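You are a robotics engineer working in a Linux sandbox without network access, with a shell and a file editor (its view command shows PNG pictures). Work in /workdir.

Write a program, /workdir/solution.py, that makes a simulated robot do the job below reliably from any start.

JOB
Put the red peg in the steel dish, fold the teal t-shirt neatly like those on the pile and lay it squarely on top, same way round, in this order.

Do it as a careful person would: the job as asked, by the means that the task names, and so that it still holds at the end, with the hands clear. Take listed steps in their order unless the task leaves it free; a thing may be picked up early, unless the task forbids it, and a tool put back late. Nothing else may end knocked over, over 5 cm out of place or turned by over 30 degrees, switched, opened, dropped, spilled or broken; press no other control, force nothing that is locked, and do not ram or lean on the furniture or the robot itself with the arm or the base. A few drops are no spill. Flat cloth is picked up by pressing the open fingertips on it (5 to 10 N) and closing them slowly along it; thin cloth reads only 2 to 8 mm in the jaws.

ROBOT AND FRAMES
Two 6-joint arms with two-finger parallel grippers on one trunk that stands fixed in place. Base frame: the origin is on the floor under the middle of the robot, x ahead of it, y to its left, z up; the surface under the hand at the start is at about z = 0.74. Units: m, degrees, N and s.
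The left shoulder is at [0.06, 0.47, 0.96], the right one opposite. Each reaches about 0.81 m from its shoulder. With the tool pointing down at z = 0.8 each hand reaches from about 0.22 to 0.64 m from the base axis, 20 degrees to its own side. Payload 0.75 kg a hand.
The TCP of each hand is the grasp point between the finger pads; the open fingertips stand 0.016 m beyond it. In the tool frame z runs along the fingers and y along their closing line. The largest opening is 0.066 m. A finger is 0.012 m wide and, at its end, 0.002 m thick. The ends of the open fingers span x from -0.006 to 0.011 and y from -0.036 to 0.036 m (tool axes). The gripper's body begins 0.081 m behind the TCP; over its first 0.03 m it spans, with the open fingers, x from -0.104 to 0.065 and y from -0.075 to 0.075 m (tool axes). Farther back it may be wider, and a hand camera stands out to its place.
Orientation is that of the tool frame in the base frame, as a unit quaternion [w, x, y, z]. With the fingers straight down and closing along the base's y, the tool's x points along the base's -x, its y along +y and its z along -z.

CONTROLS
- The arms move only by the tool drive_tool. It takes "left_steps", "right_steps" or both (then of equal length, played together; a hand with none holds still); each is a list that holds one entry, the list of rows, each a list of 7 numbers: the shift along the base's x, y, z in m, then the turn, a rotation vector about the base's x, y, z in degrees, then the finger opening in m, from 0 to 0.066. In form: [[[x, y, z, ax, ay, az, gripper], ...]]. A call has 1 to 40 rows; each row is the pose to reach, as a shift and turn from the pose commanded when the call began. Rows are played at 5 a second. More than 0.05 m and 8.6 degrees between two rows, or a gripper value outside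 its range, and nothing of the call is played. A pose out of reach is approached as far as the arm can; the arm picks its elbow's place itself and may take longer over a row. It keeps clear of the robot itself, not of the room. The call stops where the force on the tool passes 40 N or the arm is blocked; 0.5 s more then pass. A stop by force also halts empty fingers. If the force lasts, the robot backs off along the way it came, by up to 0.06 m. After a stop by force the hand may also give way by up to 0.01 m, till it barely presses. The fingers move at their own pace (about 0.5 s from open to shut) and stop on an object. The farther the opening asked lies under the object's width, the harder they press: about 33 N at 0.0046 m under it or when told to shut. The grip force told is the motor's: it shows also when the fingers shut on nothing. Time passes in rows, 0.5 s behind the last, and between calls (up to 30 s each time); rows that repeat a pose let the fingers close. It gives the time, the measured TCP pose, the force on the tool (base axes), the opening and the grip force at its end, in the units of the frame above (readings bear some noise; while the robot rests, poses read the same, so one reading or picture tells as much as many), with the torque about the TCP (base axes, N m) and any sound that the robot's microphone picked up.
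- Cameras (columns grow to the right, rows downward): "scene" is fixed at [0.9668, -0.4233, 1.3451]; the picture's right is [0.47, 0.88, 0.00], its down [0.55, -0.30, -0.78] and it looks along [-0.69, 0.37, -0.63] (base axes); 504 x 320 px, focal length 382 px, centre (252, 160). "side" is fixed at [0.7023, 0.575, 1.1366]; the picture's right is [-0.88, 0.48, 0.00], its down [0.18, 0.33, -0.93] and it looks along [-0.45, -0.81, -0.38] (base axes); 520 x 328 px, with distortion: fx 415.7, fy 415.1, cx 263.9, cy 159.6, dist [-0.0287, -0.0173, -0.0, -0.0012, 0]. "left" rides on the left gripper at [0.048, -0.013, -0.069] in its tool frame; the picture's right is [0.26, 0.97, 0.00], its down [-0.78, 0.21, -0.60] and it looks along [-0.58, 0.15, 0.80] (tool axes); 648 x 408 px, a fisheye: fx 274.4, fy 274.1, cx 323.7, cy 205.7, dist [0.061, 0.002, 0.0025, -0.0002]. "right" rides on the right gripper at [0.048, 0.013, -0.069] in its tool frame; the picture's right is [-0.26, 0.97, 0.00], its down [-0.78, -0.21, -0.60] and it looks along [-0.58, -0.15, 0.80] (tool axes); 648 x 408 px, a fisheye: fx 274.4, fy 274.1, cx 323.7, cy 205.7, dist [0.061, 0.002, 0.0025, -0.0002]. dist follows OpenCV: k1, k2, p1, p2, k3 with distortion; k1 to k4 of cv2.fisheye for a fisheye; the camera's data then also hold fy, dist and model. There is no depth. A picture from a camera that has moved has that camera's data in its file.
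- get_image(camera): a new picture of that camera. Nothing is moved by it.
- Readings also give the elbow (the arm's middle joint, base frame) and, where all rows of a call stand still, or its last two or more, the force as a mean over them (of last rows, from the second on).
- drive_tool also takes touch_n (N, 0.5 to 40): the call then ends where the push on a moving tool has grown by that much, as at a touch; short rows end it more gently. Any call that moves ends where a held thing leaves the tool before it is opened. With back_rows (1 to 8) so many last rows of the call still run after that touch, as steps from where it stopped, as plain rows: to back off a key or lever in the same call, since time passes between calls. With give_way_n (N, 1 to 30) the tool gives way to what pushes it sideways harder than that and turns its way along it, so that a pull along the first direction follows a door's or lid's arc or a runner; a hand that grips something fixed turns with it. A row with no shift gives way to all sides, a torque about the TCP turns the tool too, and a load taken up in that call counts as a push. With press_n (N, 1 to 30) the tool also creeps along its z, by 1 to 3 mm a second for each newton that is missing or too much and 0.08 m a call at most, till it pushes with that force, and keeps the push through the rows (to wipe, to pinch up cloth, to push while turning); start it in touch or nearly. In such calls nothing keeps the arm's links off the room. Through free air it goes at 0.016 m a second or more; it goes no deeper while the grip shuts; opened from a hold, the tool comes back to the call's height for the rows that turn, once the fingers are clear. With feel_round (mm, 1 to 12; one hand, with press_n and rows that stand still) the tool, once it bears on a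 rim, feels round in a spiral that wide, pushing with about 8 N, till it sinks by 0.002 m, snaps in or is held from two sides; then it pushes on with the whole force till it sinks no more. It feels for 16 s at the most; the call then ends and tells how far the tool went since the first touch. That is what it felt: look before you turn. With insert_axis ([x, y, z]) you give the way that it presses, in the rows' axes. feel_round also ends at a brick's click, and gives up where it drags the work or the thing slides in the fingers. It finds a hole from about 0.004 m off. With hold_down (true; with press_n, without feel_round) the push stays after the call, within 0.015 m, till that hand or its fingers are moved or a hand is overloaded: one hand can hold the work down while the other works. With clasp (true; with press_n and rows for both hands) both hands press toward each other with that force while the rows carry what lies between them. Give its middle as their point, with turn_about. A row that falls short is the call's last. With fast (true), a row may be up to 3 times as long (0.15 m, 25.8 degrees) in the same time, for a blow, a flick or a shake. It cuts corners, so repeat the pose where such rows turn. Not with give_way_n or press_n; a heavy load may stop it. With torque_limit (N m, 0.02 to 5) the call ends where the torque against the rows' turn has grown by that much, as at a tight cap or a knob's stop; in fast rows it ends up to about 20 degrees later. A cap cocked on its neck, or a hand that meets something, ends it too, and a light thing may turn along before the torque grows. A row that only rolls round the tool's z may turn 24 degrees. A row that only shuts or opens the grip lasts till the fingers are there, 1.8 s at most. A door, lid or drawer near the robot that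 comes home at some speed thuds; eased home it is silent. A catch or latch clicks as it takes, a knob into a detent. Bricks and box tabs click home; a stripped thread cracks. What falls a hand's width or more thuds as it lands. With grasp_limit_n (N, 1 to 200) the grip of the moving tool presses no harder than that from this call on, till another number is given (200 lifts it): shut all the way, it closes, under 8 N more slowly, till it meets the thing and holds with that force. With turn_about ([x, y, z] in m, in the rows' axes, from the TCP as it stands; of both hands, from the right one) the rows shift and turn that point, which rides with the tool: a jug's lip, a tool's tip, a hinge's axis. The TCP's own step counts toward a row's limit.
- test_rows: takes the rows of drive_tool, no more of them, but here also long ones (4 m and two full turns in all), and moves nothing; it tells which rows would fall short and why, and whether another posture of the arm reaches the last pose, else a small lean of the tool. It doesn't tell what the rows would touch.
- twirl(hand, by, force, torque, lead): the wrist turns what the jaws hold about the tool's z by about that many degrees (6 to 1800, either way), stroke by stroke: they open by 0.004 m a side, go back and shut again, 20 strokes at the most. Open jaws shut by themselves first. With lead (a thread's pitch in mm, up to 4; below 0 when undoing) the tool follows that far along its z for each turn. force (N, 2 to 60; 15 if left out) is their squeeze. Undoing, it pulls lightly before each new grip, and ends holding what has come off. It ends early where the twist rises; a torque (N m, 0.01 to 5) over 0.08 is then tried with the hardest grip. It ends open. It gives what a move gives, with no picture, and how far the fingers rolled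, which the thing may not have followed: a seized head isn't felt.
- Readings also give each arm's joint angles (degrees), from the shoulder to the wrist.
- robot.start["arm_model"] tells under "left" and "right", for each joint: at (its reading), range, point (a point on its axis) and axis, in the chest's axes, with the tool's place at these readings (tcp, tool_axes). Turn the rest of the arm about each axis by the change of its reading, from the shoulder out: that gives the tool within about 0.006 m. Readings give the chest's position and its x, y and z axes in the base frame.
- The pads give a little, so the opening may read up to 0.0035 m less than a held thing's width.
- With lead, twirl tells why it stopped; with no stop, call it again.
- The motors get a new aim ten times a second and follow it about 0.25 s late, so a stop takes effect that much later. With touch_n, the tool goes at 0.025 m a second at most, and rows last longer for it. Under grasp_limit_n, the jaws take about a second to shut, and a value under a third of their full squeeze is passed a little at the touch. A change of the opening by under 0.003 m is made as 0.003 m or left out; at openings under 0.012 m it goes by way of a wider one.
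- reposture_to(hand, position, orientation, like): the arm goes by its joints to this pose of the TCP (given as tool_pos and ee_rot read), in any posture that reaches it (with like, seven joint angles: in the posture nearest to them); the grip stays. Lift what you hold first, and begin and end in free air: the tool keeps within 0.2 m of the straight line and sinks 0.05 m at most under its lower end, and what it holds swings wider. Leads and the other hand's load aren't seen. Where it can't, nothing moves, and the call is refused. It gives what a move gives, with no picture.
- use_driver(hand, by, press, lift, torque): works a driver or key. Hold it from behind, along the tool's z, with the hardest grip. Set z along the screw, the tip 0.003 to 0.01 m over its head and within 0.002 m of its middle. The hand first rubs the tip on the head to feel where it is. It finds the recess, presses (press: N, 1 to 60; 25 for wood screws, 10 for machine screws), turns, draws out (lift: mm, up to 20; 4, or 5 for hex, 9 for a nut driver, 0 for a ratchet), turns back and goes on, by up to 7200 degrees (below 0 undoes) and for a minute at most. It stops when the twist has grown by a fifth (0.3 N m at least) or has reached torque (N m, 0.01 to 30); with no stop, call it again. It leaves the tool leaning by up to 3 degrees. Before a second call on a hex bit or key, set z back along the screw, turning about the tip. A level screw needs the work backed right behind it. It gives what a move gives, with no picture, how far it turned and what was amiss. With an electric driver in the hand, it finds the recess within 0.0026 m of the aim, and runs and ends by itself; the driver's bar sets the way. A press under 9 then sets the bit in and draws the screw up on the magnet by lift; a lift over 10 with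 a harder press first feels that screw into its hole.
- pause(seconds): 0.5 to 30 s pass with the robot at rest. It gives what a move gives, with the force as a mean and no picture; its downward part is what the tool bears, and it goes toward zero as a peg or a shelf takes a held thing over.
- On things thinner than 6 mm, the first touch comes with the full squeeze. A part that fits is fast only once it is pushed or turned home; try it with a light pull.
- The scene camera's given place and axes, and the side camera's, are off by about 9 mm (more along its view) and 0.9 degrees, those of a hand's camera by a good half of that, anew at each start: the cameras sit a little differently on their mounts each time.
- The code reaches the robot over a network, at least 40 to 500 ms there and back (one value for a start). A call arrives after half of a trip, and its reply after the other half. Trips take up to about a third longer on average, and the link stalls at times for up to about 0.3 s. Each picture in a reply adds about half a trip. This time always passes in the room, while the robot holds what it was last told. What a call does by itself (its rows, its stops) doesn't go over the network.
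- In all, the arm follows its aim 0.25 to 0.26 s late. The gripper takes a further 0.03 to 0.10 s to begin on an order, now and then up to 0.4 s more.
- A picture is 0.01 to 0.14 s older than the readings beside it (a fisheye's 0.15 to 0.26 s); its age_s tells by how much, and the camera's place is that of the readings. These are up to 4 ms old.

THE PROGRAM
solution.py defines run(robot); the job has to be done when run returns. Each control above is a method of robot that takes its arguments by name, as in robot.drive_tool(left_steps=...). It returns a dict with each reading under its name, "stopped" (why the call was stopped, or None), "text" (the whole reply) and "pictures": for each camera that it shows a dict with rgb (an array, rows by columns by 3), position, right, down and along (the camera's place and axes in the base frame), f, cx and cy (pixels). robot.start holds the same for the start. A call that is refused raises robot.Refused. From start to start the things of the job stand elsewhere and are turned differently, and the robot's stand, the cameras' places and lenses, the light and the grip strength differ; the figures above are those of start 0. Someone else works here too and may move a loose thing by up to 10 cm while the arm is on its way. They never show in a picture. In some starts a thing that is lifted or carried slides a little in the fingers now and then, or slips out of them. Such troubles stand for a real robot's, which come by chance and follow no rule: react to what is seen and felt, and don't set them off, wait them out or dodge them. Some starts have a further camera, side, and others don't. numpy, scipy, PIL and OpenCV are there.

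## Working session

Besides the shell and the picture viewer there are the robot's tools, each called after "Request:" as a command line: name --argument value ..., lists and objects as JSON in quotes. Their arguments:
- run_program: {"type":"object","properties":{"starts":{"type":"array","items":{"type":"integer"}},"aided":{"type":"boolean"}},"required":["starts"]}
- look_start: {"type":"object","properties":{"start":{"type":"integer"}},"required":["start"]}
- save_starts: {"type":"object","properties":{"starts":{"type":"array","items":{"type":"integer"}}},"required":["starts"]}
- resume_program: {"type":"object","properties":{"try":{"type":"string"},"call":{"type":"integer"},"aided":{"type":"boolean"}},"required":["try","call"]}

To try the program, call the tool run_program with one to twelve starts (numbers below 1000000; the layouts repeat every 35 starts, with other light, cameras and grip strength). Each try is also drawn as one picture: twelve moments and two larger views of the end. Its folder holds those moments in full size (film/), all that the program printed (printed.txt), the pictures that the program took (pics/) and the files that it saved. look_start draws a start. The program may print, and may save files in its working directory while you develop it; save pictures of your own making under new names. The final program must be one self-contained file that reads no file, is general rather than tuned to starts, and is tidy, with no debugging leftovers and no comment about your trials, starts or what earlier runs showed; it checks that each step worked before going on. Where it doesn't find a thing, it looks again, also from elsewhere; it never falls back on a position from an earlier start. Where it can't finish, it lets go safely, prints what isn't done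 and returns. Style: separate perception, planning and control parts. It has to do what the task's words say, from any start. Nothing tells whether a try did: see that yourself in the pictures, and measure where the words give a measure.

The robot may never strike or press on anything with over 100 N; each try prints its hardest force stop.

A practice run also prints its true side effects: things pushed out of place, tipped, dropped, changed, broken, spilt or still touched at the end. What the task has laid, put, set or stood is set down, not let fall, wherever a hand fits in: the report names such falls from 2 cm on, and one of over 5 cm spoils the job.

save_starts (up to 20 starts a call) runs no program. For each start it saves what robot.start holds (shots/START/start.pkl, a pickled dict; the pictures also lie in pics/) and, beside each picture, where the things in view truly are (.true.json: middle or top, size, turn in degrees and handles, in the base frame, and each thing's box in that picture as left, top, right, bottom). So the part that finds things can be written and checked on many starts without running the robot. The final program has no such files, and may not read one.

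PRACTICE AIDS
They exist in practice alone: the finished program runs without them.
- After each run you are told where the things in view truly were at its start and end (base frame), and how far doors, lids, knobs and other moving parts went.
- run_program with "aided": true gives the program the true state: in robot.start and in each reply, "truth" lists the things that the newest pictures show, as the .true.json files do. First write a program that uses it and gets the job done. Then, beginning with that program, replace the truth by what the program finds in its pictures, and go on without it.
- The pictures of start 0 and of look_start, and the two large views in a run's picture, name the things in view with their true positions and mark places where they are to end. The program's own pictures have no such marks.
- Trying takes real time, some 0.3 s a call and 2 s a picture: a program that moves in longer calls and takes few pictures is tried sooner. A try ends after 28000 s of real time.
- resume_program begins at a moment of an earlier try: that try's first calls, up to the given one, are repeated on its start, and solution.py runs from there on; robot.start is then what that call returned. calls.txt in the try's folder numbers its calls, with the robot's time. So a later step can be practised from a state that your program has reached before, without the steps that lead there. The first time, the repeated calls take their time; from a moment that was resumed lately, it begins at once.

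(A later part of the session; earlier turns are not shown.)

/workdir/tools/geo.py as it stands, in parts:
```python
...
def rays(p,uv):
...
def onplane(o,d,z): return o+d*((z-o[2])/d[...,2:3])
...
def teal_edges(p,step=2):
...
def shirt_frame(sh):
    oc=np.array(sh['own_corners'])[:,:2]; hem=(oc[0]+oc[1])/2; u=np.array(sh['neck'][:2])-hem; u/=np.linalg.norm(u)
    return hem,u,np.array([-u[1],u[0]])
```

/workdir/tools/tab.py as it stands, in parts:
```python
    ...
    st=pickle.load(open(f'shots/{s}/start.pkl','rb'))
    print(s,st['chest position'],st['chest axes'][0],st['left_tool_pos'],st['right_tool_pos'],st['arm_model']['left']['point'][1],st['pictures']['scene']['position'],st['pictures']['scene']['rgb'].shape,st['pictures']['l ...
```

View /workdir/viz/m1.png

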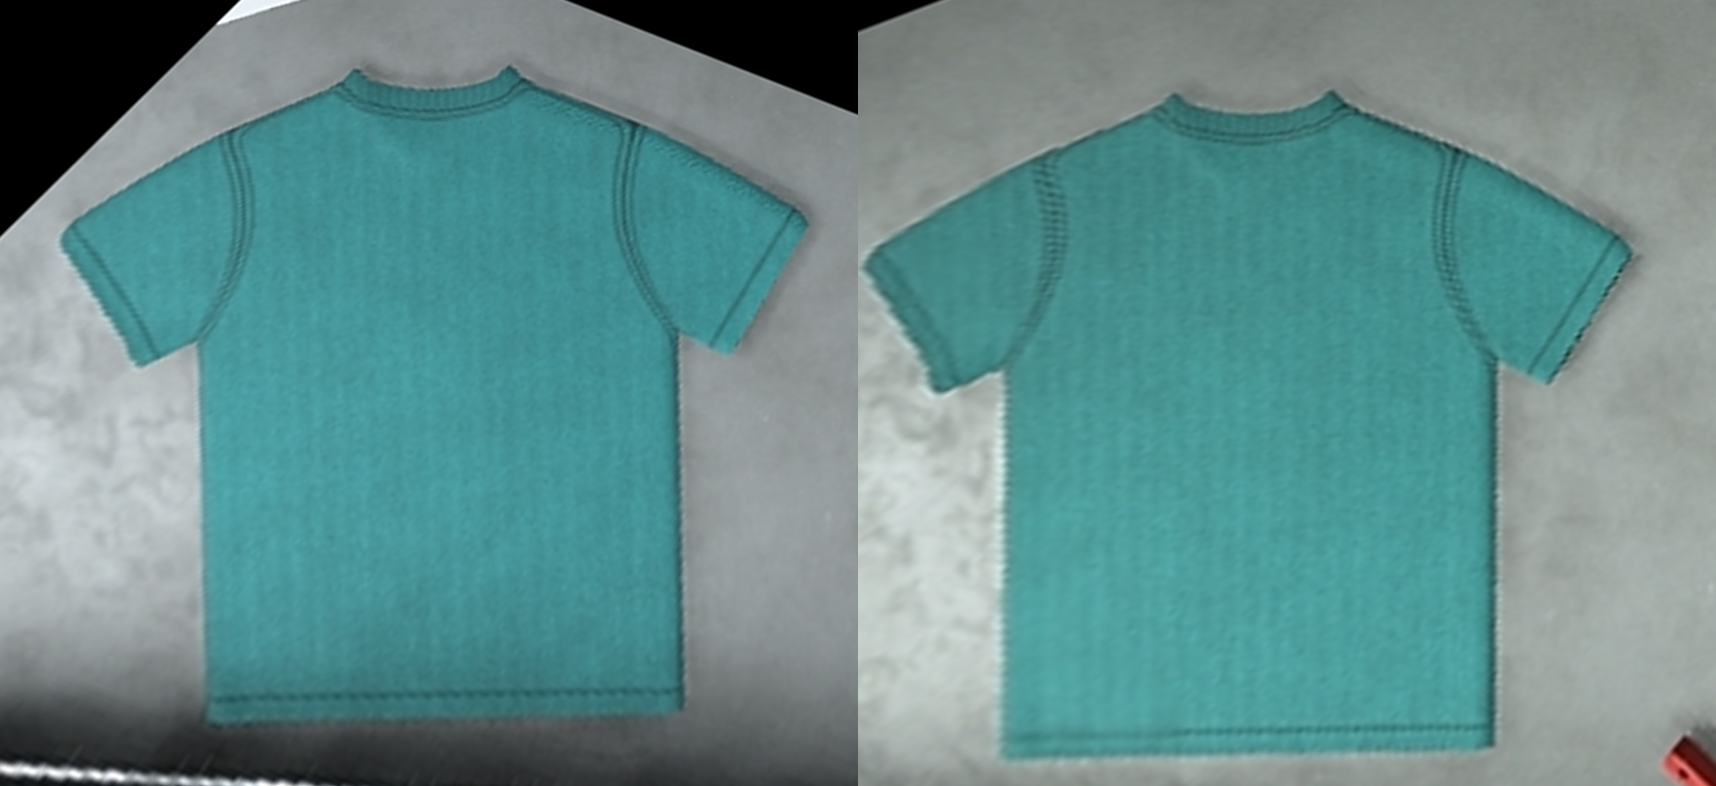

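```bash
cd /workdir; cat > tools/fitcam.py <<'E'
import sys,pickle; sys.path.insert(0,'tools')
from geo import *
from scipy.optimize import least_squares
from scipy.spatial.transform import Rotation as Rot
H=np.array([(0,0),(0,0.167),(0.261,0.167),(0.247,0.207),(0.338,0.259),(0.347,0.253),(0.40,0.167),(0.438,0.072),(0.452,0.054),(0.442,0.04),(0.437,0.02),(0.436,0)])
POLY=np.vstack([H,H[-2:0:-1]*[1,-1]])
def sdist(P,poly):
    a=poly; b=np.roll(poly,-1,0); e=b-a
    d=P[:,None]-a; t=np.clip((d*e).sum(-1)/(e*e).sum(-1),0,1); r=d-t[...,None]*e
    n=np.linalg.norm(r,axis=-1); k=n.argmin(1); i=np.arange(len(P))
    return n[i,k]*np.sign(e[k,0]*r[i,k,1]-e[k,1]*r[i,k,0])
def q2m(q): return Rot.from_quat([q[1],q[2],q[3],q[0]]).as_matrix()
if __name__=='__main__':
  np.set_printoptions(precision=1,suppress=True,linewidth=200)
  for s in (1,2,4,9):
    log,st=pickle.load(open(f'runs/004_start{s}/log.pkl','rb'))
    sh=[t for t in st['truth'] if t['name']=='teal t-shirt'][0]; hem,u,v=shirt_frame(sh)
    print('start',s)
    for i,d in enumerate([d for d in log if 'pic' in d][:17]):
        p=d['pic']; h=d['hand']; e=teal_edges(p,4); D=rays(p,e); o=p['position']
        tcp=np.array(d[h+'_tool_pos']); R=q2m(d[h+'_ee_rot'])
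        D=D[D[:,2]<-0.2]
        def res(x):
            Q=Rot.from_rotvec(x[:3],degrees=True).as_matrix(); oo=tcp+Q@(o-tcp)+x[3:]/1000
            P=onplane(oo,D@Q.T,0.742); rng=np.linalg.norm(P-oo,axis=1); P=P[:,:2]-hem
            return np.r_[sdist(np.c_[P@u,P@v],POLY)/rng*274*np.sqrt(-D[:,2]),x[:3]/5,x[3:]/10]
        r=least_squares(res,np.zeros(6),loss='soft_l1',f_scale=2); r=least_squares(res,r.x,loss='cauchy',f_scale=1)
        print(h,tcp.round(2).tolist(),'rot base',r.x[:3],'tool',R.T@r.x[:3],'tcp mm',r.x[3:],'tool',R.T@r.x[3:],'n',len(D),'med %.2f'%np.median(abs(r.fun)))
E
python3 tools/fitcam.py
```

```text
start 1
left [0.35, 0.15, 0.99] rot base [-0.9 -1.8 -0.5] tool [ 0.9 -1.8  0.5] tcp mm [ 1.  -0.8  0.2] tool [-1.  -0.8 -0.2] n 151 med 2.62
left [0.45, 0.2, 0.93] rot base [ 0.5 -2.2 -0.4] tool [-0.5 -2.2  0.5] tcp mm [-5.9 -4.5  5.9] tool [ 4.7 -4.6 -6.7] n 169 med 0.55
left [0.3, 0.3, 0.91] rot base [ 0.4 -2.6  0.1] tool [-1.7 -2.1 -0.1] tcp mm [-0.9 -0.   3.9] tool [ 0.8 -0.5 -3.8] n 267 med 0.37
left [0.3, 0.06, 0.88] rot base [ 0.2 -2.4 -0.5] tool [-0.2 -2.4  0.6] tcp mm [-4.3 -2.9  3. ] tool [ 4.3 -2.9 -3. ] n 288 med 0.29
left [0.5, 0.1, 0.87] rot base [ 1.3 -3.2  1. ] tool [-2.9 -2.1  0.2] tcp mm [-14.3  -6.1   1. ] tool [  8.2 -12.4  -4.6] n 165 med 0.49
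left [0.62, 0.15, 0.82] rot base [ 0.8 -1.5 -1. ] tool [-0.1 -1.5  1.3] tcp mm [-13.7 -10.4   6.3] tool [  7.6 -10.6 -12.8] n 171 med 0.47
left [0.45, 0.3, 0.83] rot base [-0.2 -2.6  0.1] tool [-2.6 -0.2 -0.1] tcp mm [1.5 4.1 2.2] tool [ 4.   1.4 -2.3] n 303 med 0.56
left [0.3, 0.16, 0.86] rot base [-0.2 -2.  -1.3] tool [ 1.9 -0.8  1.2] tcp mm [ 0.  -2.8  2.3] tool [ 2.3 -1.4 -2.3] n 169 med 0.35
left [0.42, 0.1, 0.95] rot base [ 0.5 -2.3  1. ] tool [-2.5  0.5 -0.2] tcp mm [ 0.1  3.5 -1.4] tool [3.7 0.2 0.1] n 142 med 0.30
left [0.3, 0.33, 1.0] rot base [-25.3   2.3 -15.4] tool [25.3  2.3 15.5] tcp mm [ 268.4   -4.7 -216.1] tool [-269.7    1.   214.5] n 221 med 26.90
right [0.35, -0.15, 0.99] rot base [-1.3 -2.   1.1] tool [ 1.3 -2.  -1.1] tcp mm [-5.6 -4.5  4. ] tool [ 5.6 -4.6 -3.8] n 111 med 0.55
right [0.4, -0.05, 0.92] rot base [-1.4 -0.9  0.7] tool [ 1.4 -0.1 -1.2] tcp mm [-2.9 -3.5  8.5] tool [ 1.1 -1.6 -9.4] n 120 med 0.31
right [0.3, -0.05, 0.89] rot base [-0.9 -1.4  1.4] tool [ 0.9 -1.4 -1.4] tcp mm [ 1.9 -4.3  4.9] tool [-1.9 -4.3 -4.8] n 140 med 0.30
right [0.5, -0.1, 0.86] rot base [-1.4 -0.8  0.8] tool [ 1.1 -0.  -1.4] tcp mm [-3.5 -1.3  5. ] tool [ 1.3  0.6 -6.1] n 103 med 0.38
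right [0.57, -0.15, 0.84] rot base [-1.4 -3.2  0.8] tool [ 0.8 -3.2 -1.4] tcp mm [ 0.2  2.3 -3.8] tool [1.7 2.3 3.5] n 78 med 0.30
right [0.35, -0.15, 0.85] rot base [-0.9 -0.   1.7] tool [ 0.   0.9 -1.7] tcp mm [ 6.6 -0.6  7.3] tool [ 0.6 -6.3 -7.5] n 154 med 0.31
right [0.35, -0.01, 0.95] rot base [-1.3 -0.6  1.1] tool [-0.   1.4 -1.2] tcp mm [-1.2 -2.5  5.4] tool [-0.5  1.3 -5.9] n 132 med 0.34
start 2
left [0.35, 0.15, 0.99] rot base [-2.   3.3  4.7] tool [ 2.   3.3 -4.6] tcp mm [2.  3.7 3.6] tool [-2.   3.8 -3.6] n 171 med 0.31
left [0.45, 0.2, 0.93] rot base [-2.5  3.2  5.4] tool [ 1.5  3.1 -5.8] tcp mm [ 0.9 -0.5  4.8] tool [-1.8 -0.6 -4.6] n 147 med 0.42
left [0.3, 0.3, 0.9] rot base [-2.1  1.6  6.1] tool [ 2.7  0.2 -6.1] tcp mm [ 1.  -4.5 -2.1] tool [-3.2 -3.3  2.1] n 217 med 0.29
left [0.3, 0.06, 0.89] rot base [-1.3  3.2  5.1] tool [ 1.3  3.2 -5.2] tcp mm [3.1 6.2 3.9] tool [-3.1  6.2 -4. ] n 220 med 0.29
left [0.49, 0.1, 0.86] rot base [-1.2  2.1  7.3] tool [-1.1  1.1 -7.5] tcp mm [-4.8 -7.5  0.3] tool [ 0.2 -8.9 -0.3] n 126 med 0.36
left [0.61, 0.15, 0.82] rot base [-5.5  2.1  2.5] tool [ 3.1  1.9 -5.2] tcp mm [-0.2 12.1  0.4] tool [-0.  12.1 -0.7] n 149 med 0.37
left [0.45, 0.3, 0.84] rot base [-2.3  1.9  6.2] tool [ 1.9 -2.6 -6.1] tcp mm [ 0.4 -3.5 -1.3] tool [-3.5  0.4  1.3] n 267 med 0.55
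left [0.3, 0.16, 0.86] rot base [-1.9  1.9  5.3] tool [-0.8  2.7 -5.3] tcp mm [ 0.4  9.8 -1.7] tool [-8.7  4.6  2. ] n 163 med 0.40
left [0.42, 0.1, 0.95] rot base [-1.4  4.   5.1] tool [ 2.  -1.6 -6.1] tcp mm [-0.9 -3.8  4.2] tool [-5.  -1.1 -2.6] n 130 med 0.29
left [0.3, 0.33, 1.01] rot base [-3.5  1.8  4.7] tool [ 3.5  1.7 -4.7] tcp mm [-2.   0.4 -1.2] tool [2.  0.4 1.2] n 133 med 0.31
right [0.35, -0.15, 1.0] rot base [-3.1 -0.3  0.7] tool [ 3.1 -0.3 -0.8] tcp mm [-1.4 -7.7  4.2] tool [ 1.3 -7.7 -4.2] n 133 med 0.62
right [0.4, -0.06, 0.92] rot base [-2.8 -0.9  0.5] tool [ 2.6  0.6 -1.4] tcp mm [-3.1 -8.6  1.6] tool [ 6.  -6.  -3.9] n 126 med 0.31
right [0.3, -0.05, 0.89] rot base [-2.5 -1.2  1.2] tool [ 2.5 -1.1 -1.3] tcp mm [ 1.9 -8.4  1.1] tool [-1.9 -8.4 -1.1] n 157 med 0.28
right [0.5, -0.1, 0.86] rot base [-2.7 -0.2  0.4] tool [ 2.   1.1 -1.4] tcp mm [-1.7 -5.9 -1. ] tool [ 4.4 -4.3 -1. ] n 118 med 0.48
right [0.58, -0.15, 0.84] rot base [-2.3 -1.5  0.2] tool [ 1.9 -1.5 -1.4] tcp mm [ 1.3 -1.9 -6.6] tool [ 2.2 -1.9  6.3] n 80 med 0.31
right [0.35, -0.15, 0.85] rot base [-2.1 -0.   1.4] tool [ 0.1  2.1 -1.3] tcp mm [ 6.7 -7.1  2.2] tool [ 7.  -6.7 -2.3] n 159 med 0.27
right [0.35, -0.0, 0.95] rot base [-2.6 -0.4  1.3] tool [-0.3  2.6 -1.3] tcp mm [ 2.6 -6.5 -2.9] tool [ 7.1 -2.7 -0.7] n 135 med 0.34
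start 4
left [0.35, 0.15, 0.99] rot base [-0.7  0.3  0.7] tool [ 0.8  0.4 -0.7] tcp mm [ 1.4 -1.4 -0.1] tool [-1.4 -1.4  0.1] n 176 med 5.34
left [0.45, 0.2, 0.93] rot base [-0.9  3.1  3.3] tool [ 0.3  3.  -3.5] tcp mm [-3.1 -2.   4.6] tool [ 2.3 -2.1 -5. ] n 170 med 0.50
left [0.3, 0.3, 0.9] rot base [-2.   2.1  4. ] tool [ 2.9  0.8 -3.9] tcp mm [ 1.4 -0.1  2.9] tool [-1.3  0.6 -3. ] n 266 med 1.81
left [0.29, 0.05, 0.89] rot base [0.4 2.9 2.9] tool [-0.4  2.9 -3. ] tcp mm [1.5 5.9 4. ] tool [-1.5  5.9 -4. ] n 201 med 0.32
left [0.49, 0.1, 0.86] rot base [0.  2.  5.2] tool [-1.3  1.7 -5.1] tcp mm [-6.7 -1.5 -0.9] tool [ 5.  -4.6 -1.2] n 153 med 0.51
left [0.61, 0.15, 0.82] rot base [-1.8  3.1  3.4] tool [-0.5  3.1 -3.9] tcp mm [-2.8  2.8  3. ] tool [ 0.6  2.7 -4.2] n 140 med 0.29
left [0.45, 0.3, 0.83] rot base [-1.8  2.   4.4] tool [ 2.  -2.  -4.3] tcp mm [-4.5  1.7  3.9] tool [ 1.7 -4.7 -3.6] n 255 med 0.54
left [0.3, 0.16, 0.86] rot base [-0.5  2.8  3.3] tool [-2.3  1.9 -3.2] tcp mm [6.2 7.1 1.7] tool [-9.3 -1.8 -1.5] n 155 med 0.47
left [0.42, 0.1, 0.96] rot base [-0.6  3.2  3.7] tool [ 1.7 -0.7 -4.5] tcp mm [-3.6  1.7  2.4] tool [ 0.8 -3.7 -2.7] n 139 med 0.36
left [0.3, 0.33, 1.0] rot base [-1.5  2.5  2.5] tool [ 1.5  2.5 -2.5] tcp mm [-2.8 -6.9  4.4] tool [ 2.8 -6.9 -4.3] n 194 med 0.44
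right [0.35, -0.15, 1.0] rot base [ 0.8  2.4 -0.4] tool [-0.8  2.4  0.4] tcp mm [ 2.4 -3.1  3.5] tool [-2.4 -3.1 -3.5] n 82 med 0.31
right [0.4, -0.05, 0.92] rot base [ 0.2  2.2 -1.7] tool [-0.6  1.8  2. ] tcp mm [-3. -5.  3.] tool [ 3.7 -2.9 -4.5] n 127 med 0.42
right [0.3, -0.05, 0.89] rot base [ 0.1  1.4 -0.9] tool [-0.1  1.4  0.8] tcp mm [-0.4 -2.5  3.1] tool [ 0.4 -2.5 -3.1] n 130 med 0.30
right [0.5, -0.1, 0.86] rot base [ 0.5  0.9 -2.2] tool [0.1 0.6 2.4] tcp mm [-6.1 -2.7  0.6] tool [ 5.8  0.7 -3.3] n 84 med 0.37
right [0.58, -0.15, 0.84] rot base [-2.1  0.9 -3.9] tool [3.7 1.  2.3] tcp mm [-3.2  5.3  1.6] tool [ 1.9  5.3 -3. ] n 47 med 0.23
right [0.35, -0.15, 0.85] rot base [ 0.5  2.2 -1.6] tool [-2.2 -0.6  1.6] tcp mm [-6.1 -9.  11.4] tool [  9.    6.3 -11.2] n 122 med 0.32
right [0.35, -0.01, 0.95] rot base [ 0.6  2.5 -1. ] tool [-1.7 -0.6  2.1] tcp mm [ 0.7 -5.4  5.7] tool [ 1.9 -0.6 -7.7] n 131 med 0.33
start 9
left [0.35, 0.15, 0.99] rot base [0.1 0.2 0.6] tool [-0.1  0.2 -0.6] tcp mm [ -3.6 -13.7   7.8] tool [  3.8 -13.5  -8. ] n 125 med 0.27
left [0.44, 0.2, 0.93] rot base [-0.3  0.4  0.8] tool [ 0.2  0.4 -0.8] tcp mm [ -4.7 -10.2   7.5] tool [  3.4 -10.3  -8.1] n 157 med 0.52
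left [0.3, 0.3, 0.9] rot base [-0.1 -0.4  1.6] tool [-0.1 -0.4 -1.6] tcp mm [ 0.9 -9.3  5.6] tool [-5.3 -7.7 -5.6] n 146 med 0.23
left [0.3, 0.06, 0.88] rot base [-0.   0.3  0.6] tool [ 0.   0.3 -0.6] tcp mm [-0.9 -5.5  4.8] tool [ 0.8 -5.5 -4.8] n 167 med 0.29
left [0.49, 0.1, 0.86] rot base [ 0.4 -0.9  2.3] tool [-1.7 -0.5 -1.7] tcp mm [-13.  -10.5   2.1] tool [  4.6 -15.7  -4.2] n 136 med 0.45
left [0.61, 0.15, 0.82] rot base [-0.2  0.9  0.4] tool [-0.1  0.9 -0.4] tcp mm [ -8.9 -13.8   7.9] tool [  2.8 -13.9 -11.4] n 135 med 0.29
left [0.45, 0.3, 0.83] rot base [-0.4 -0.8  1.1] tool [-0.8 -0.5 -1.1] tcp mm [-7.5 -1.8  5.8] tool [-1.8 -7.8 -5.4] n 220 med 0.38
left [0.3, 0.16, 0.85] rot base [-0.7  0.6  0.6] tool [-0.2  1.  -0.6] tcp mm [ 8.1 -1.8  4. ] tool [-2.7 -7.8 -4.1] n 122 med 0.24
left [0.42, 0.1, 0.95] rot base [0.  0.3 1.4] tool [-0.2 -0.  -1.4] tcp mm [-4.  -2.4  3. ] tool [-3.2 -4.  -1.9] n 142 med 0.27
left [0.3, 0.33, 1.0] rot base [-0.4 -0.5 -0.1] tool [ 0.4 -0.5  0.1] tcp mm [ -4.1 -12.5   6.2] tool [  4.  -12.6  -6.1] n 149 med 0.34
right [0.35, -0.15, 1.0] rot base [  19.5  -17.8 -112.4] tool [-19.5 -17.1 112.5] tcp mm [  4.6 277.2 -55.6] tool [ -3.5 277.5  54. ] n 70 med 1.39
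right [0.4, -0.05, 0.92] rot base [-2.1 -0.6  2.1] tool [ 1.3  0.5 -2.7] tcp mm [1.7 2.2 1.7] tool [-3.   1.1 -0.8] n 112 med 0.36
right [0.3, -0.05, 0.88] rot base [-1.4 -2.1  3.4] tool [ 1.3 -2.  -3.5] tcp mm [ 5.7  2.3 -7.1] tool [-5.6  2.2  7.2] n 110 med 0.27
right [0.49, -0.1, 0.86] rot base [ 1.2 -0.6  5. ] tool [-2.8 -1.1 -4.3] tcp mm [ 1.6 -1.7 -5.4] tool [ 1.8 -2.3  5.1] n 85 med 0.48
right [0.58, -0.15, 0.84] rot base [-3.2  0.3  1.5] tool [ 2.   0.3 -2.9] tcp mm [-1.4  0.6  7.6] tool [-2.6  0.6 -7.3] n 42 med 0.23
right [0.35, -0.15, 0.85] rot base [-1.2 -0.7  2.5] tool [ 0.7  1.3 -2.5] tcp mm [-1.8  3.6 -5.3] tool [-3.7  1.6  5.3] n 134 med 0.33
right [0.35, -0.01, 0.95] rot base [-2.5 -1.4  2.8] tool [-0.1  2.6 -3. ] tcp mm [-6.2  0.7 -1.7] tool [0.2 6.2 1.9] n 154 med 0.36
```

```bash
cd /workdir; cat > tools/kin.py <<'E'
import numpy as np
from scipy.spatial.transform import Rotation as Rot
def rodr(a,th):
    K=np.array([[0,-a[2],a[1]],[a[2],0,-a[0]],[-a[1],a[0],0]]); return np.eye(3)+np.sin(th)*K+(1-np.cos(th))*K@K
class Kin:
    def __init__(s,start,h):
        m=start['arm_model'][h]; k=[0,1,3,4,5,6]; c=np.array(start['chest position'])
        s.at=np.array(m['at'])[k]; s.pt=np.array(m['point'])[k]+c; s.ax=np.array(m['axis'])[k]; s.ax/=np.linalg.norm(s.ax,axis=1)[:,None]
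        s.rng=np.array(m['range'])[k]; s.tcp=np.array(m['tcp'])+c; s.R=Rot.from_matrix(np.array(m['tool_axes']).T).as_matrix()
    def fk(s,q):
        R=np.eye(3); t=np.zeros(3); A=[];P=[]
        for a,p,d in zip(s.ax,s.pt,np.radians(q-s.at)):
            A.append(R@a); P.append(R@p+t); Q=rodr(a,d); t=t+R@(p-Q@p); R=R@Q
        x=R@s.tcp+t; A=np.array(A); P=np.array(P)
        return x,R@s.R,np.vstack([np.cross(A,x-P).T,A.T]),A,P
    def ik(s,p,R,q):
        q=np.array(q,float)
        for _ in range(60):
            x,Q,J,_,_=s.fk(q); e=np.r_[p-x,0.2*Rot.from_matrix(R@Q.T).as_rotvec()]
            if np.linalg.norm(e)<1e-5: break
            J=J*np.r_[1,1,1,.2,.2,.2][:,None]
            dq=np.degrees(np.linalg.solve(J.T@J+1e-4*np.eye(6),J.T@e)); dq*=min(1,15/np.abs(dq).max())
            q=np.clip(q+dq,s.rng[:,0],s.rng[:,1])
        return q,np.linalg.norm(e)
def joints(r,h): return np.array(r[h+'_joint angles'])[[0,1,3,4,5,6]]
E
python3 - <<'E'
import sys,pickle; sys.path.insert(0,'tools')
from kin import *; from fitcam import q2m
np.set_printoptions(precision=1,suppress=True,linewidth=200)
for s in (2,9):
    log,st=pickle.load(open(f'runs/004_start{s}/log.pkl','rb'))
    K={h:Kin(st,h) for h in('left','right')}; last={h:joints(st,h) for h in K}
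    for d in log[:24] if s==2 else log[24:40]:
        h=d['hand']; q=joints(d,h); x,R,J,A,P=K[h].fk(q); qc,e=K[h].ik(*d['cmd'][h],q)
        print(h,'q',q,'moved',qc-last[h],'err',q-qc,'fk',(x-d[h+'_tool_pos'])*1000,'tau',J.T@np.r_[d[h+'_wrist_force'],d[h+'_wrist_torque']]); last[h]=qc
E
```

```text
left q [47.7 15.7 81.6  0.3 83.8 47.7] moved [ -7.5 -18.2  24.1   0.   -6.7  -7.4] err [-0.1  0.9 -0.4  0.3  0.5 -0.1] fk [-0.2  0.2  0.2] tau [ 0.4 -0.8 -5.8  0.2 -3.7  0.1]
left q [37.2 19.6 88.5 -5.9 63.2 39.5] moved [-10.6   6.4   6.6  -6.8 -20.8  -7.8] err [-0.  -1.6 -0.1  0.9  0.8 -0.4] fk [0.  0.3 0.3] tau [ 0.7 -2.8 -3.1  0.2 -0.8  0.1]
left q [ 34.6  -3.6 125.7   1.3  58.3   3.9] moved [ -1.9 -24.5  37.6   6.8  -5.3 -34.6] err [-0.7 -0.4 -0.5  1.3  1.2 -1.4] fk [0.3 0.2 0.3] tau [ 0.2 -0.8 -4.9  0.1 -3.1 -0.1]
left q [60.  28.5 82.8  0.2 68.1 59.6] moved [ 24.9  33.9 -45.7   0.   11.8  54.9] err [-0.3 -2.1  2.3  0.2 -0.8 -0.6] fk [0.4 0.1 0.5] tau [-0.4  2.   6.  -0.3  3.4 -0. ]
left q [41.5 33.9 81.8 -5.8 40.5 15. ] moved [-18.5   4.6  -0.1  -7.7 -28.8 -43.6] err [-0.3 -1.3  1.4  1.9  0.4 -1.6] fk [-0.1  0.1  0.4] tau [ 0.4  1.1  5.6  0.2  3.7 -0. ]
left q [ 35.5  49.7  64.  -28.9  40.3  52.6] moved [ -6.1  16.4 -19.2 -22.5   1.6  37.4] err [-0.2 -1.9  2.8  1.3 -1.4 -1.3] fk [-0.4  0.2 -0.3] tau [-1.8  1.5  5.4  0.5  3.4  0.1]
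left q [ 23.1  26.   98.3   1.5  58.3 -67.3] moved [ -12.1  -27.3   38.8   30.1   14.  -120.4] err [-0.5  1.7 -1.7  1.5  2.6 -0.8] fk [-0.1 -0.  -0.1] tau [ 0.3 -0.1 -5.2  0.3 -3.8  0.1]
left q [ 53.4  18.2 105.8  -1.1  57.3 113.8] moved [ 29.6  -6.    5.4   0.1   0.6 179.5] err [ 0.3 -0.1  0.3 -1.2  1.   0.8] fk [ 0.1  0.1 -0. ] tau [-0.2  3.   4.1  0.   1.1  0. ]
left q [ 39.9  24.3  78.6  17.7  66.3 -55.6] moved [ -13.1    6.2  -26.2   16.8    7.9 -168.9] err [-0.1 -0.1 -0.6  0.8  2.1  0.2] fk [-0.1  0.1  0.5] tau [ 1.2  2.3  6.3 -0.6  3.6 -0. ]
left q [ 30.1 -14.1 115.4   0.6  78.3  29.4] moved [ -9.7 -38.4  37.4 -16.9  13.2  86.1] err [-0.2 -0.1 -1.3  0.6  0.9 -0.8] fk [0.3 0.3 0.4] tau [ 0.3 -0.3 -4.3  0.3 -3.  -0. ]
left q [ 27.8 -12.1 113.1   0.6  78.7  27.5] moved [-2.   3.3 -3.2 -0.  -0.1 -2. ] err [-0.5 -1.4 -0.4  0.6  1.4 -0.8] fk [ 0.1  0.1 -0.3] tau [0.5 0.7 4.6 0.2 2.1 0. ]
left q [ 26.2  -9.  110.    0.6  78.7  25.8] moved [-1.7  3.3 -3.4 -0.   0.1 -1.7] err [-0.4 -1.6 -0.   0.6  1.3 -0.7] fk [0.1 0.1 0.5] tau [0.3 1.2 5.  0.1 2.2 0. ]
left q [ 26.8  -8.9 110.5   0.6  78.7  26.6] moved [ 0.8 -1.7  1.7  0.  -0.1  0.8] err [-0.6  0.2 -1.3  0.6  1.4 -0.8] fk [0.1 0.1 0.2] tau [-0.3 -0.4 -4.7 -0.3 -2.8 -0.1]
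left q [ 27.7 -10.5 112.2   0.6  78.8  27.5] moved [ 0.9 -1.6  1.7  0.  -0.   0.9] err [-0.6  0.2 -1.3  0.6  1.5 -0.8] fk [0.3 0.5 0.3] tau [-0.1 -0.5 -4.8 -0.1 -2.6 -0.1]
left q [ 29.5 -13.6 115.1   0.6  78.8  29.3] moved [ 2.  -3.3  3.2  0.   0.1  2. ] err [-0.8  0.4 -1.6  0.6  1.4 -0.9] fk [-0.1  0.3 -0. ] tau [-0.1 -0.4 -4.4 -0.1 -2.4 -0. ]
left q [ 28.2 -14.5 116.1   0.6  78.8  28. ] moved [-1.8 -0.9  0.9 -0.   0.1 -1.8] err [-0.3  0.4 -1.5  0.6  1.4 -0.4] fk [ 0.   0.4 -0.3] tau [ 0.3 -0.2 -4.4  0.3 -2.4  0.1]
left q [ 24.4 -16.5 117.6   0.6  78.8  24.1] moved [-3.8 -1.7  1.6 -0.   0.1 -3.8] err [-0.2  0.1 -1.5  0.6  1.2 -0.5] fk [ 0.   0.2 -0. ] tau [ 0.2 -0.5 -4.5  0.1 -3.1  0. ]
left q [ 25.8 -16.5 117.6   0.6  78.9  25.7] moved [ 1.9  0.8 -0.8  0.  -0.1  1.9] err [-0.8 -0.7 -0.8  0.6  1.4 -0.8] fk [-0.   0.4  0.1] tau [-0.3  1.2  2.4 -0.3  0.3 -0.1]
left q [ 29.6 -15.4 116.4   0.6  78.8  29.5] moved [ 3.7  1.8 -1.7  0.  -0.1  3.7] err [-0.7 -1.4 -0.3  0.6  1.4 -0.7] fk [-0.1  0.1 -0.1] tau [-0.1  1.2  4.6 -0.2  2.3 -0.1]
left q [ 29.7 -15.1 117.    0.6  77.1  29.5] moved [-0.   0.5  1.5  0.  -2.  -0. ] err [-0.6 -1.6 -1.2  0.6  1.7 -0.7] fk [-0.1  0.2  0.1] tau [-0.3 -1.8 -2.3 -0.3  0.1 -0. ]
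left q [ 29.7 -13.2 121.    0.6  71.2  29.5] moved [-0.   1.8  4.3  0.  -6.1 -0. ] err [-0.6 -1.5 -1.5  0.6  1.9 -0.7] fk [ 0.2  0.3 -0.2] tau [-0.3 -1.5 -2.3 -0.2 -0.2 -0. ]
left q [ 29.9 -13.1 120.9   0.6  72.3  29.7] moved [ 0.  -0.7 -1.4 -0.   2.   0. ] err [-0.4 -0.7 -0.2  0.6  1.  -0.5] fk [-0.   0.4 -0.4] tau [-0.2  1.4  3.8 -0.2  1.1 -0. ]
left q [ 29.9 -13.1 119.2   0.6  74.4  29.7] moved [-0.  -0.6 -1.4 -0.   2.   0. ] err [-0.4 -0.1 -0.5  0.6  1.  -0.5] fk [ 0.4  0.  -0. ] tau [-0.4  1.9  3.2 -0.3  0.4 -0. ]
left q [ 29.9 -13.6 116.2   0.6  78.2  29.8] moved [ 0. -1. -3. -0.  4.  0.] err [-0.4  0.4 -0.5  0.6  0.8 -0.4] fk [0.4 0.2 0.2] tau [-0.1  2.4  2.8 -0.1 -0.2 -0. ]
right q [47.7 14.2 82.7 -0.2 83.4 47.9] moved [12.5  7.5 -7.1  0.  -1.  12.5] err [-0.1 -0.5  0.7 -0.2  0.1  0.1] fk [ 0.1 -0.3  0.1] tau [-0.2  1.4  4.8 -0.1  3.2 -0. ]
right q [53.8 26.9 81.  -9.2 54.6 28.5] moved [  6.1  12.8  -1.9  -9.8 -28.9 -19.4] err [-0.2 -0.6  0.9  0.6  0.2  0.1] fk [0.3 0.  0.6] tau [-0.6  1.2  4.9  0.2  3.4  0. ]
right q [60.2 29.9 81.  -0.7 68.2 60.3] moved [ 6.3  3.1  0.4  9.9 14.5 31.8] err [-0.1 -0.7  0.4 -0.7 -0.7  0.1] fk [ 0.3 -0.2 -0.4] tau [-0.1 -1.7 -1.1 -0.2 -0.4 -0. ]
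right q [41.7 34.3 82.  -7.  40.  16. ] moved [-18.5   4.6  -0.1  -7.7 -28.8 -43.6] err [-0.1 -0.9  1.5  0.7 -0.1 -0.6] fk [ 0.  -0.1 -0.3] tau [ 0.4  0.5  4.2  0.1  2.8 -0.1]
right q [ 37.5  43.7  70.8 -25.7  43.6  52. ] moved [ -4.5   9.3 -11.5 -17.7   4.7  35.4] err [ 0.2 -0.8  1.9 -0.3 -1.3  0. ] fk [-0.2  0.3 -0.2] tau [-1.5  1.   4.8  0.3  3.1  0. ]
right q [ 47.   24.8  96.8   1.1  60.  -43.1] moved [ 10.5 -21.2  28.3  25.4  14.7 -94.2] err [-0.8  1.5 -0.4  1.1  0.4 -0.9] fk [0.1 0.1 0. ] tau [-0.4  0.5 -4.5 -0.2 -3.6 -0. ]
right q [ 51.2  25.1  81.1  23.7  53.2 -49.6] moved [  4.1   2.  -16.4  23.1  -7.6  -6.7] err [-0.7 -0.2  0.3  0.7  1.3 -0.7] fk [0.1 0.  0.7] tau [ 0.8  0.7  4.6 -0.5  3.3 -0. ]
right q [ 13.8  -6.9 119.5   0.5  67.7  13.3] moved [-38.4 -32.5  39.1 -23.   15.5  62.4] err [ 0.2  0.3 -0.3  0.5  0.3 -0.2] fk [ 0.1  0.2 -0.2] tau [-0.   0.2 -3.4  0.1 -2.7  0. ]
right q [23.7 17.9 96.8 -0.6 65.3 83.8] moved [ 10.   25.9 -23.9   0.   -2.1  70. ] err [ 0.2 -0.8  0.8 -0.6 -0.   0.3] fk [ 0.3 -0.1 -0.3] tau [-0.5  1.2  4.7 -0.2  2.4 -0. ]
right q [ 35.2 -10.2 113.2  -0.1  77.4  35.6] moved [ 11.8 -29.7  17.7  -0.   12.  -48.2] err [-0.1  0.7 -0.5 -0.1  0.1  0.3] fk [-0.  -0.2 -0.3] tau [-0.2 -0.1 -4.  -0.3 -2.9 -0. ]
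right q [ 33.6  -8.9 111.   -0.1  77.5  33.5] moved [-2.1  3.1 -3.2 -0.   0.1 -2.1] err [ 0.4 -1.   0.5 -0.1  0.1  0.4] fk [ 0.6 -0.2  0.7] tau [0.4 1.  4.3 0.2 2.  0. ]
right q [ 31.5  -5.6 107.6   0.   77.7  31.5] moved [-1.9  3.1 -3.4 -0.   0.3 -1.9] err [ 0.2 -0.9  0.5 -0.  -0.   0.3] fk [ 0.2 -0.  -0.2] tau [0.1 1.1 4.7 0.  2.1 0. ]
right q [ 32.   -5.5 108.2   0.   77.7  31.9] moved [ 0.9 -1.6  1.7  0.  -0.2  0.9] err [-0.2  0.8 -0.6 -0.   0.2 -0.2] fk [-0.2  0.3 -0.4] tau [-0.3 -0.1 -4.1 -0.3 -3.  -0.1]
right q [ 32.9  -7.  109.8   0.   77.7  32.9] moved [ 1.  -1.6  1.7  0.  -0.1  1. ] err [-0.3  0.9 -0.7 -0.   0.3 -0.2] fk [-0.1  0.1  0. ] tau [-0.  -0.  -4.1 -0.1 -2.8 -0. ]
right q [ 35.  -10.3 113.1   0.   77.8  35. ] moved [ 2.1 -3.1  3.2  0.  -0.1  2.1] err [-0.3  0.6 -0.6 -0.   0.5 -0.3] fk [0.  0.1 0.3] tau [-0.4 -0.4 -4.4 -0.4 -2.5 -0. ]
right q [ 36.8 -10.4 113.    0.   77.8  36.8] moved [ 1.6  1.1 -1.1  0.   0.   1.6] err [-0.1 -0.6  0.4 -0.   0.5 -0. ] fk [-0.5  0.  -0.1] tau [-0.5  1.2  3.3 -0.4  1.5  0. ]
```

```bash
cd /workdir; cat > dev/lib1.py <<'E'
import numpy as np, cv2, time, pickle
from scipy.spatial.transform import Rotation as Rot
LOG=open('log.txt','w')
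def log(*a): print(*a,file=LOG,flush=True)
R0=np.diag([-1.,1.,-1.]); TIP=np.array([0.0025,0,0.016]); ZT=0.742
def tool_rot(yaw,tilt=0.0,roll=0.0):
    return Rot.from_euler('ZYX',[yaw,-tilt,roll],degrees=True).as_matrix()@R0
def q2m(q): return Rot.from_quat([q[1],q[2],q[3],q[0]]).as_matrix()
def rv(R): return Rot.from_matrix(R).as_rotvec(degrees=True)
def vr(v): return Rot.from_rotvec(v,degrees=True).as_matrix()
def P(xy,z,yaw,tilt=0,g=0.0,roll=0):
    R=tool_rot(yaw,tilt,roll)
    return (np.array([xy[0],xy[1],ZT+z+0.0085*abs(R[2,0])+g/2*abs(R[2,1])])-R@TIP,R,g)
class Ctl:
    def __init__(s,robot):
        s.robot=robot; s.r=robot.start; s.pics=[]
        s.cmd={h:(*s.pose(h),min(0.066,s.r[h+'_width'])) for h in ('left','right')}
    def pose(s,h): return np.array(s.r[h+'_tool_pos'],float),q2m(s.r[h+'_ee_rot'])
    def tip(s,h): p,R=s.pose(h); return p+R@TIP
    def go(s,step=0.045,turn=8.0,n=1,**ways):
        kw={k:ways.pop(k) for k in list(ways) if k not in('left','right')}
        ways={h:[s.cmd[h]]+(w if isinstance(w,list) else [w]) for h,w in ways.items()}
        rows={h:[] for h in ways}
        for i in range(len(next(iter(ways.values())))-1):
            m=n
            for h,w in ways.items():
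                m=max(m,int(np.ceil(np.linalg.norm(w[i+1][0]-w[i][0])/step-1e-6)),int(np.ceil(np.linalg.norm(rv(w[i+1][1]@w[i][1].T))/turn-1e-6)))
            for h,w in ways.items():
                (p0,Ra,g0),(p1,Rb,g1)=w[i],w[i+1]; v=rv(Rb@Ra.T)
                rows[h]+=[(p0+(p1-p0)*k/m,vr(v*k/m)@Ra,g0+(g1-g0)*k/m) for k in range(1,m+1)]
        N=len(next(iter(rows.values())))
        for i in range(0,N,40):
            args={h+'_steps':[[[*map(float,q-s.cmd[h][0]),*map(float,rv(R@s.cmd[h][1].T)),float(np.clip(g,0,0.066))] for q,R,g in p[i:i+40]]] for h,p in rows.items()}
            t=time.time(); s.r=s.robot.drive_tool(**args,**kw)
            for h,p in rows.items():
                s.cmd[h]=p[i:i+40][-1]; q,R,g=s.cmd[h]; m,Rm=s.pose(h)
                log(f"t={s.r['clock']:.1f} {h} tip {np.round(s.tip(h),3)} err {np.round((m-q)*1000)} dR {np.round(rv(Rm@R.T),1)} F {s.r[h+'_wrist_force']} w {s.r[h+'_width']} {kw or ''} rt {time.time()-t:.0f}", s.r['stopped'] or '', [v for k,v in s.r.items() if 'short' in k or 'sound' in k] or '')
            if s.r['stopped']:
                for h in rows: s.cmd[h]=(*s.pose(h),s.cmd[h][2])
                break
        return s.r
    def off(s,h,d=(0,0,0),g=None):
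        p,R,g0=s.cmd[h]; return (p+np.array(d),R,g0 if g is None else g)
    def look(s,cam,tag=''):
        r=s.robot.get_image(camera=cam); s.last=r; p=r['pictures'][cam]; s.pics.append((tag,cam,p))
        sh=truth(r,'teal t-shirt')
        if sh: s.sh=sh; log('pic',tag,cam,{k:v for k,v in sh.items() if k not in('name','corners','box')})
        return p
    def save(s): pickle.dump(s.pics,open('pics.pkl','wb'))
    def pinch(s,spots,depth=0.018,rows=8):
        s.go(**{h:P(xy,0.04,y,t,g) for h,(xy,y,t,g) in spots.items()})
        s.go(**{h:P(xy,-depth,y,t,g) for h,(xy,y,t,g) in spots.items()},step=0.015)
        s.go(**{h:s.off(h,(0,0,-0.001),0.0) for h in spots},n=rows)
def truth(r,name):
    for t in r.get('truth',[]):
        if t['name']==name: return t
class Frame:
    def __init__(s,o,ang): s.o=np.array(o[:2]); s.ang=ang; a=np.radians(ang); s.u=np.array([np.cos(a),np.sin(a)]); s.v=np.array([-s.u[1],s.u[0]])
    def __call__(s,a,b): return s.o+a*s.u+b*s.v
def frame(sh):
    oc=np.array(sh['own_corners'])[:,:2]; hem=(oc[0]+oc[1])/2; u=np.array(sh['neck'][:2])-hem
    return Frame(hem,np.degrees(np.arctan2(u[1],u[0])))
def which(robot):
    return min(STARTS,key=lambda k:np.abs(np.array(STARTS[k])-robot.start['left_tool_pos']).sum())
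E
python3 - <<'E'
import pickle
open('/workdir/dev/starts.py','w').write('STARTS='+repr({s:pickle.load(open(f'/workdir/shots/{s}/start.pkl','rb'))['left_tool_pos'] for s in range(35)})+'\n')
E
cat > dev/e3.py <<'E'
def arc(a,b,yaw,tilt,hf,z0=0.015,z1=0.015,n=10,tilt1=None):
    out=[]
    for k in range(1,n+1):
        th=np.pi*k/n; w=(1-np.cos(th))/2
        out.append(P(a+(b-a)*w,z0+(z1-z0)*w+hf*np.linalg.norm(b-a)/2*np.sin(th)+0.01*(k<=n/2),yaw,tilt if tilt1 is None else tilt+(tilt1-tilt)*w))
    return out
def survey(c,tag):
    c.go(left=P((0.33,0.14),0.27,0,0,0.0)); c.look('left',tag); c.look('scene',tag)
def rotate(c,F,g,depth,pinch):
    A=(0.32,0.06);B=(0.10,-0.08)
    c0=F(0.24,0); c1=np.array([0.44,0.07])
    def at(w,z,g):
        ang=F.ang+(90-F.ang)*w; G=Frame(c0+(c1-c0)*w,ang)
        return P(G(A[0]-0.24,A[1]),z,ang-F.ang-40,12*(1-w),g),P(G(B[0]-0.24,B[1]),z,ang-F.ang+30,20*(1-w),g)
    l,r=at(0,0.05,g); c.go(left=l,right=r)
    l,r=at(0,-depth,g); c.go(left=l,right=r,step=0.015)
    z=-depth
    if pinch:
        c.go(left=c.off('left',(0,0,-0.001),0),right=c.off('right',(0,0,-0.001),0),n=8); g=0; z=0.012
    W=[at(w,z,g) for w in np.linspace(0,1,21)]
    c.go(left=[w[0] for w in W],right=[w[1] for w in W])
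    c.look('scene','rot')
    if pinch: c.go(left=c.off('left',g=0.04),right=c.off('right',g=0.04))
    c.go(left=c.off('left',(0,0,0.12)),right=c.off('right',(0,0,0.12)))
    c.go(right=P((0.35,-0.3),0.25,0,0,0.0),left=P((0.33,0.14),0.27,0,0,0.0))
    survey(c,'end')
def fold1(c,F,mode):
    w=0.0945
    for name,(s,t) in (('cuff',(0.30,0.215)),('hem',(0.02,0.15))):
        if mode=='along': yaw=F.ang-90; g=0.03; a=F(s,t); b=F(s,2*w-t); tilt=0;tilt1=None
        if mode=='across': yaw=F.ang; g=0.04; t=t+0.012; a=F(s,t); b=F(s,2*w-t+0.005); tilt=0;tilt1=None
        if mode=='alongtilt': yaw=F.ang-90; g=0.03; a=F(s,t); b=F(s,2*w-t); tilt=20; tilt1=-25
        c.pinch({'left':(a,yaw,tilt,g)}); c.look('left',name+' pinch')
        c.go(left=arc(a,b,yaw,tilt,0.7,tilt1=tilt1)); c.look('left',name+' over')
        c.go(left=c.off('left',g=0.03)); c.go(left=c.off('left',(0,0,0.08)))
        survey(c,name)
def run(robot):
    c=Ctl(robot); F=frame(truth(robot.start,'teal t-shirt')); k=which(robot)
    try:
        if k==0: rotate(c,F,0.04,0.014,False)
        if k==3: rotate(c,F,0.0,0.014,False)
        if k==6: rotate(c,F,0.03,0.018,True)
        if k==9: fold1(c,F,'along')
        if k==7: fold1(c,F,'across')
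        if k==11: fold1(c,F,'alongtilt')
    finally: c.save()
E
cat dev/lib1.py dev/starts.py dev/e3.py > solution.py
```

```text
(no output)
```

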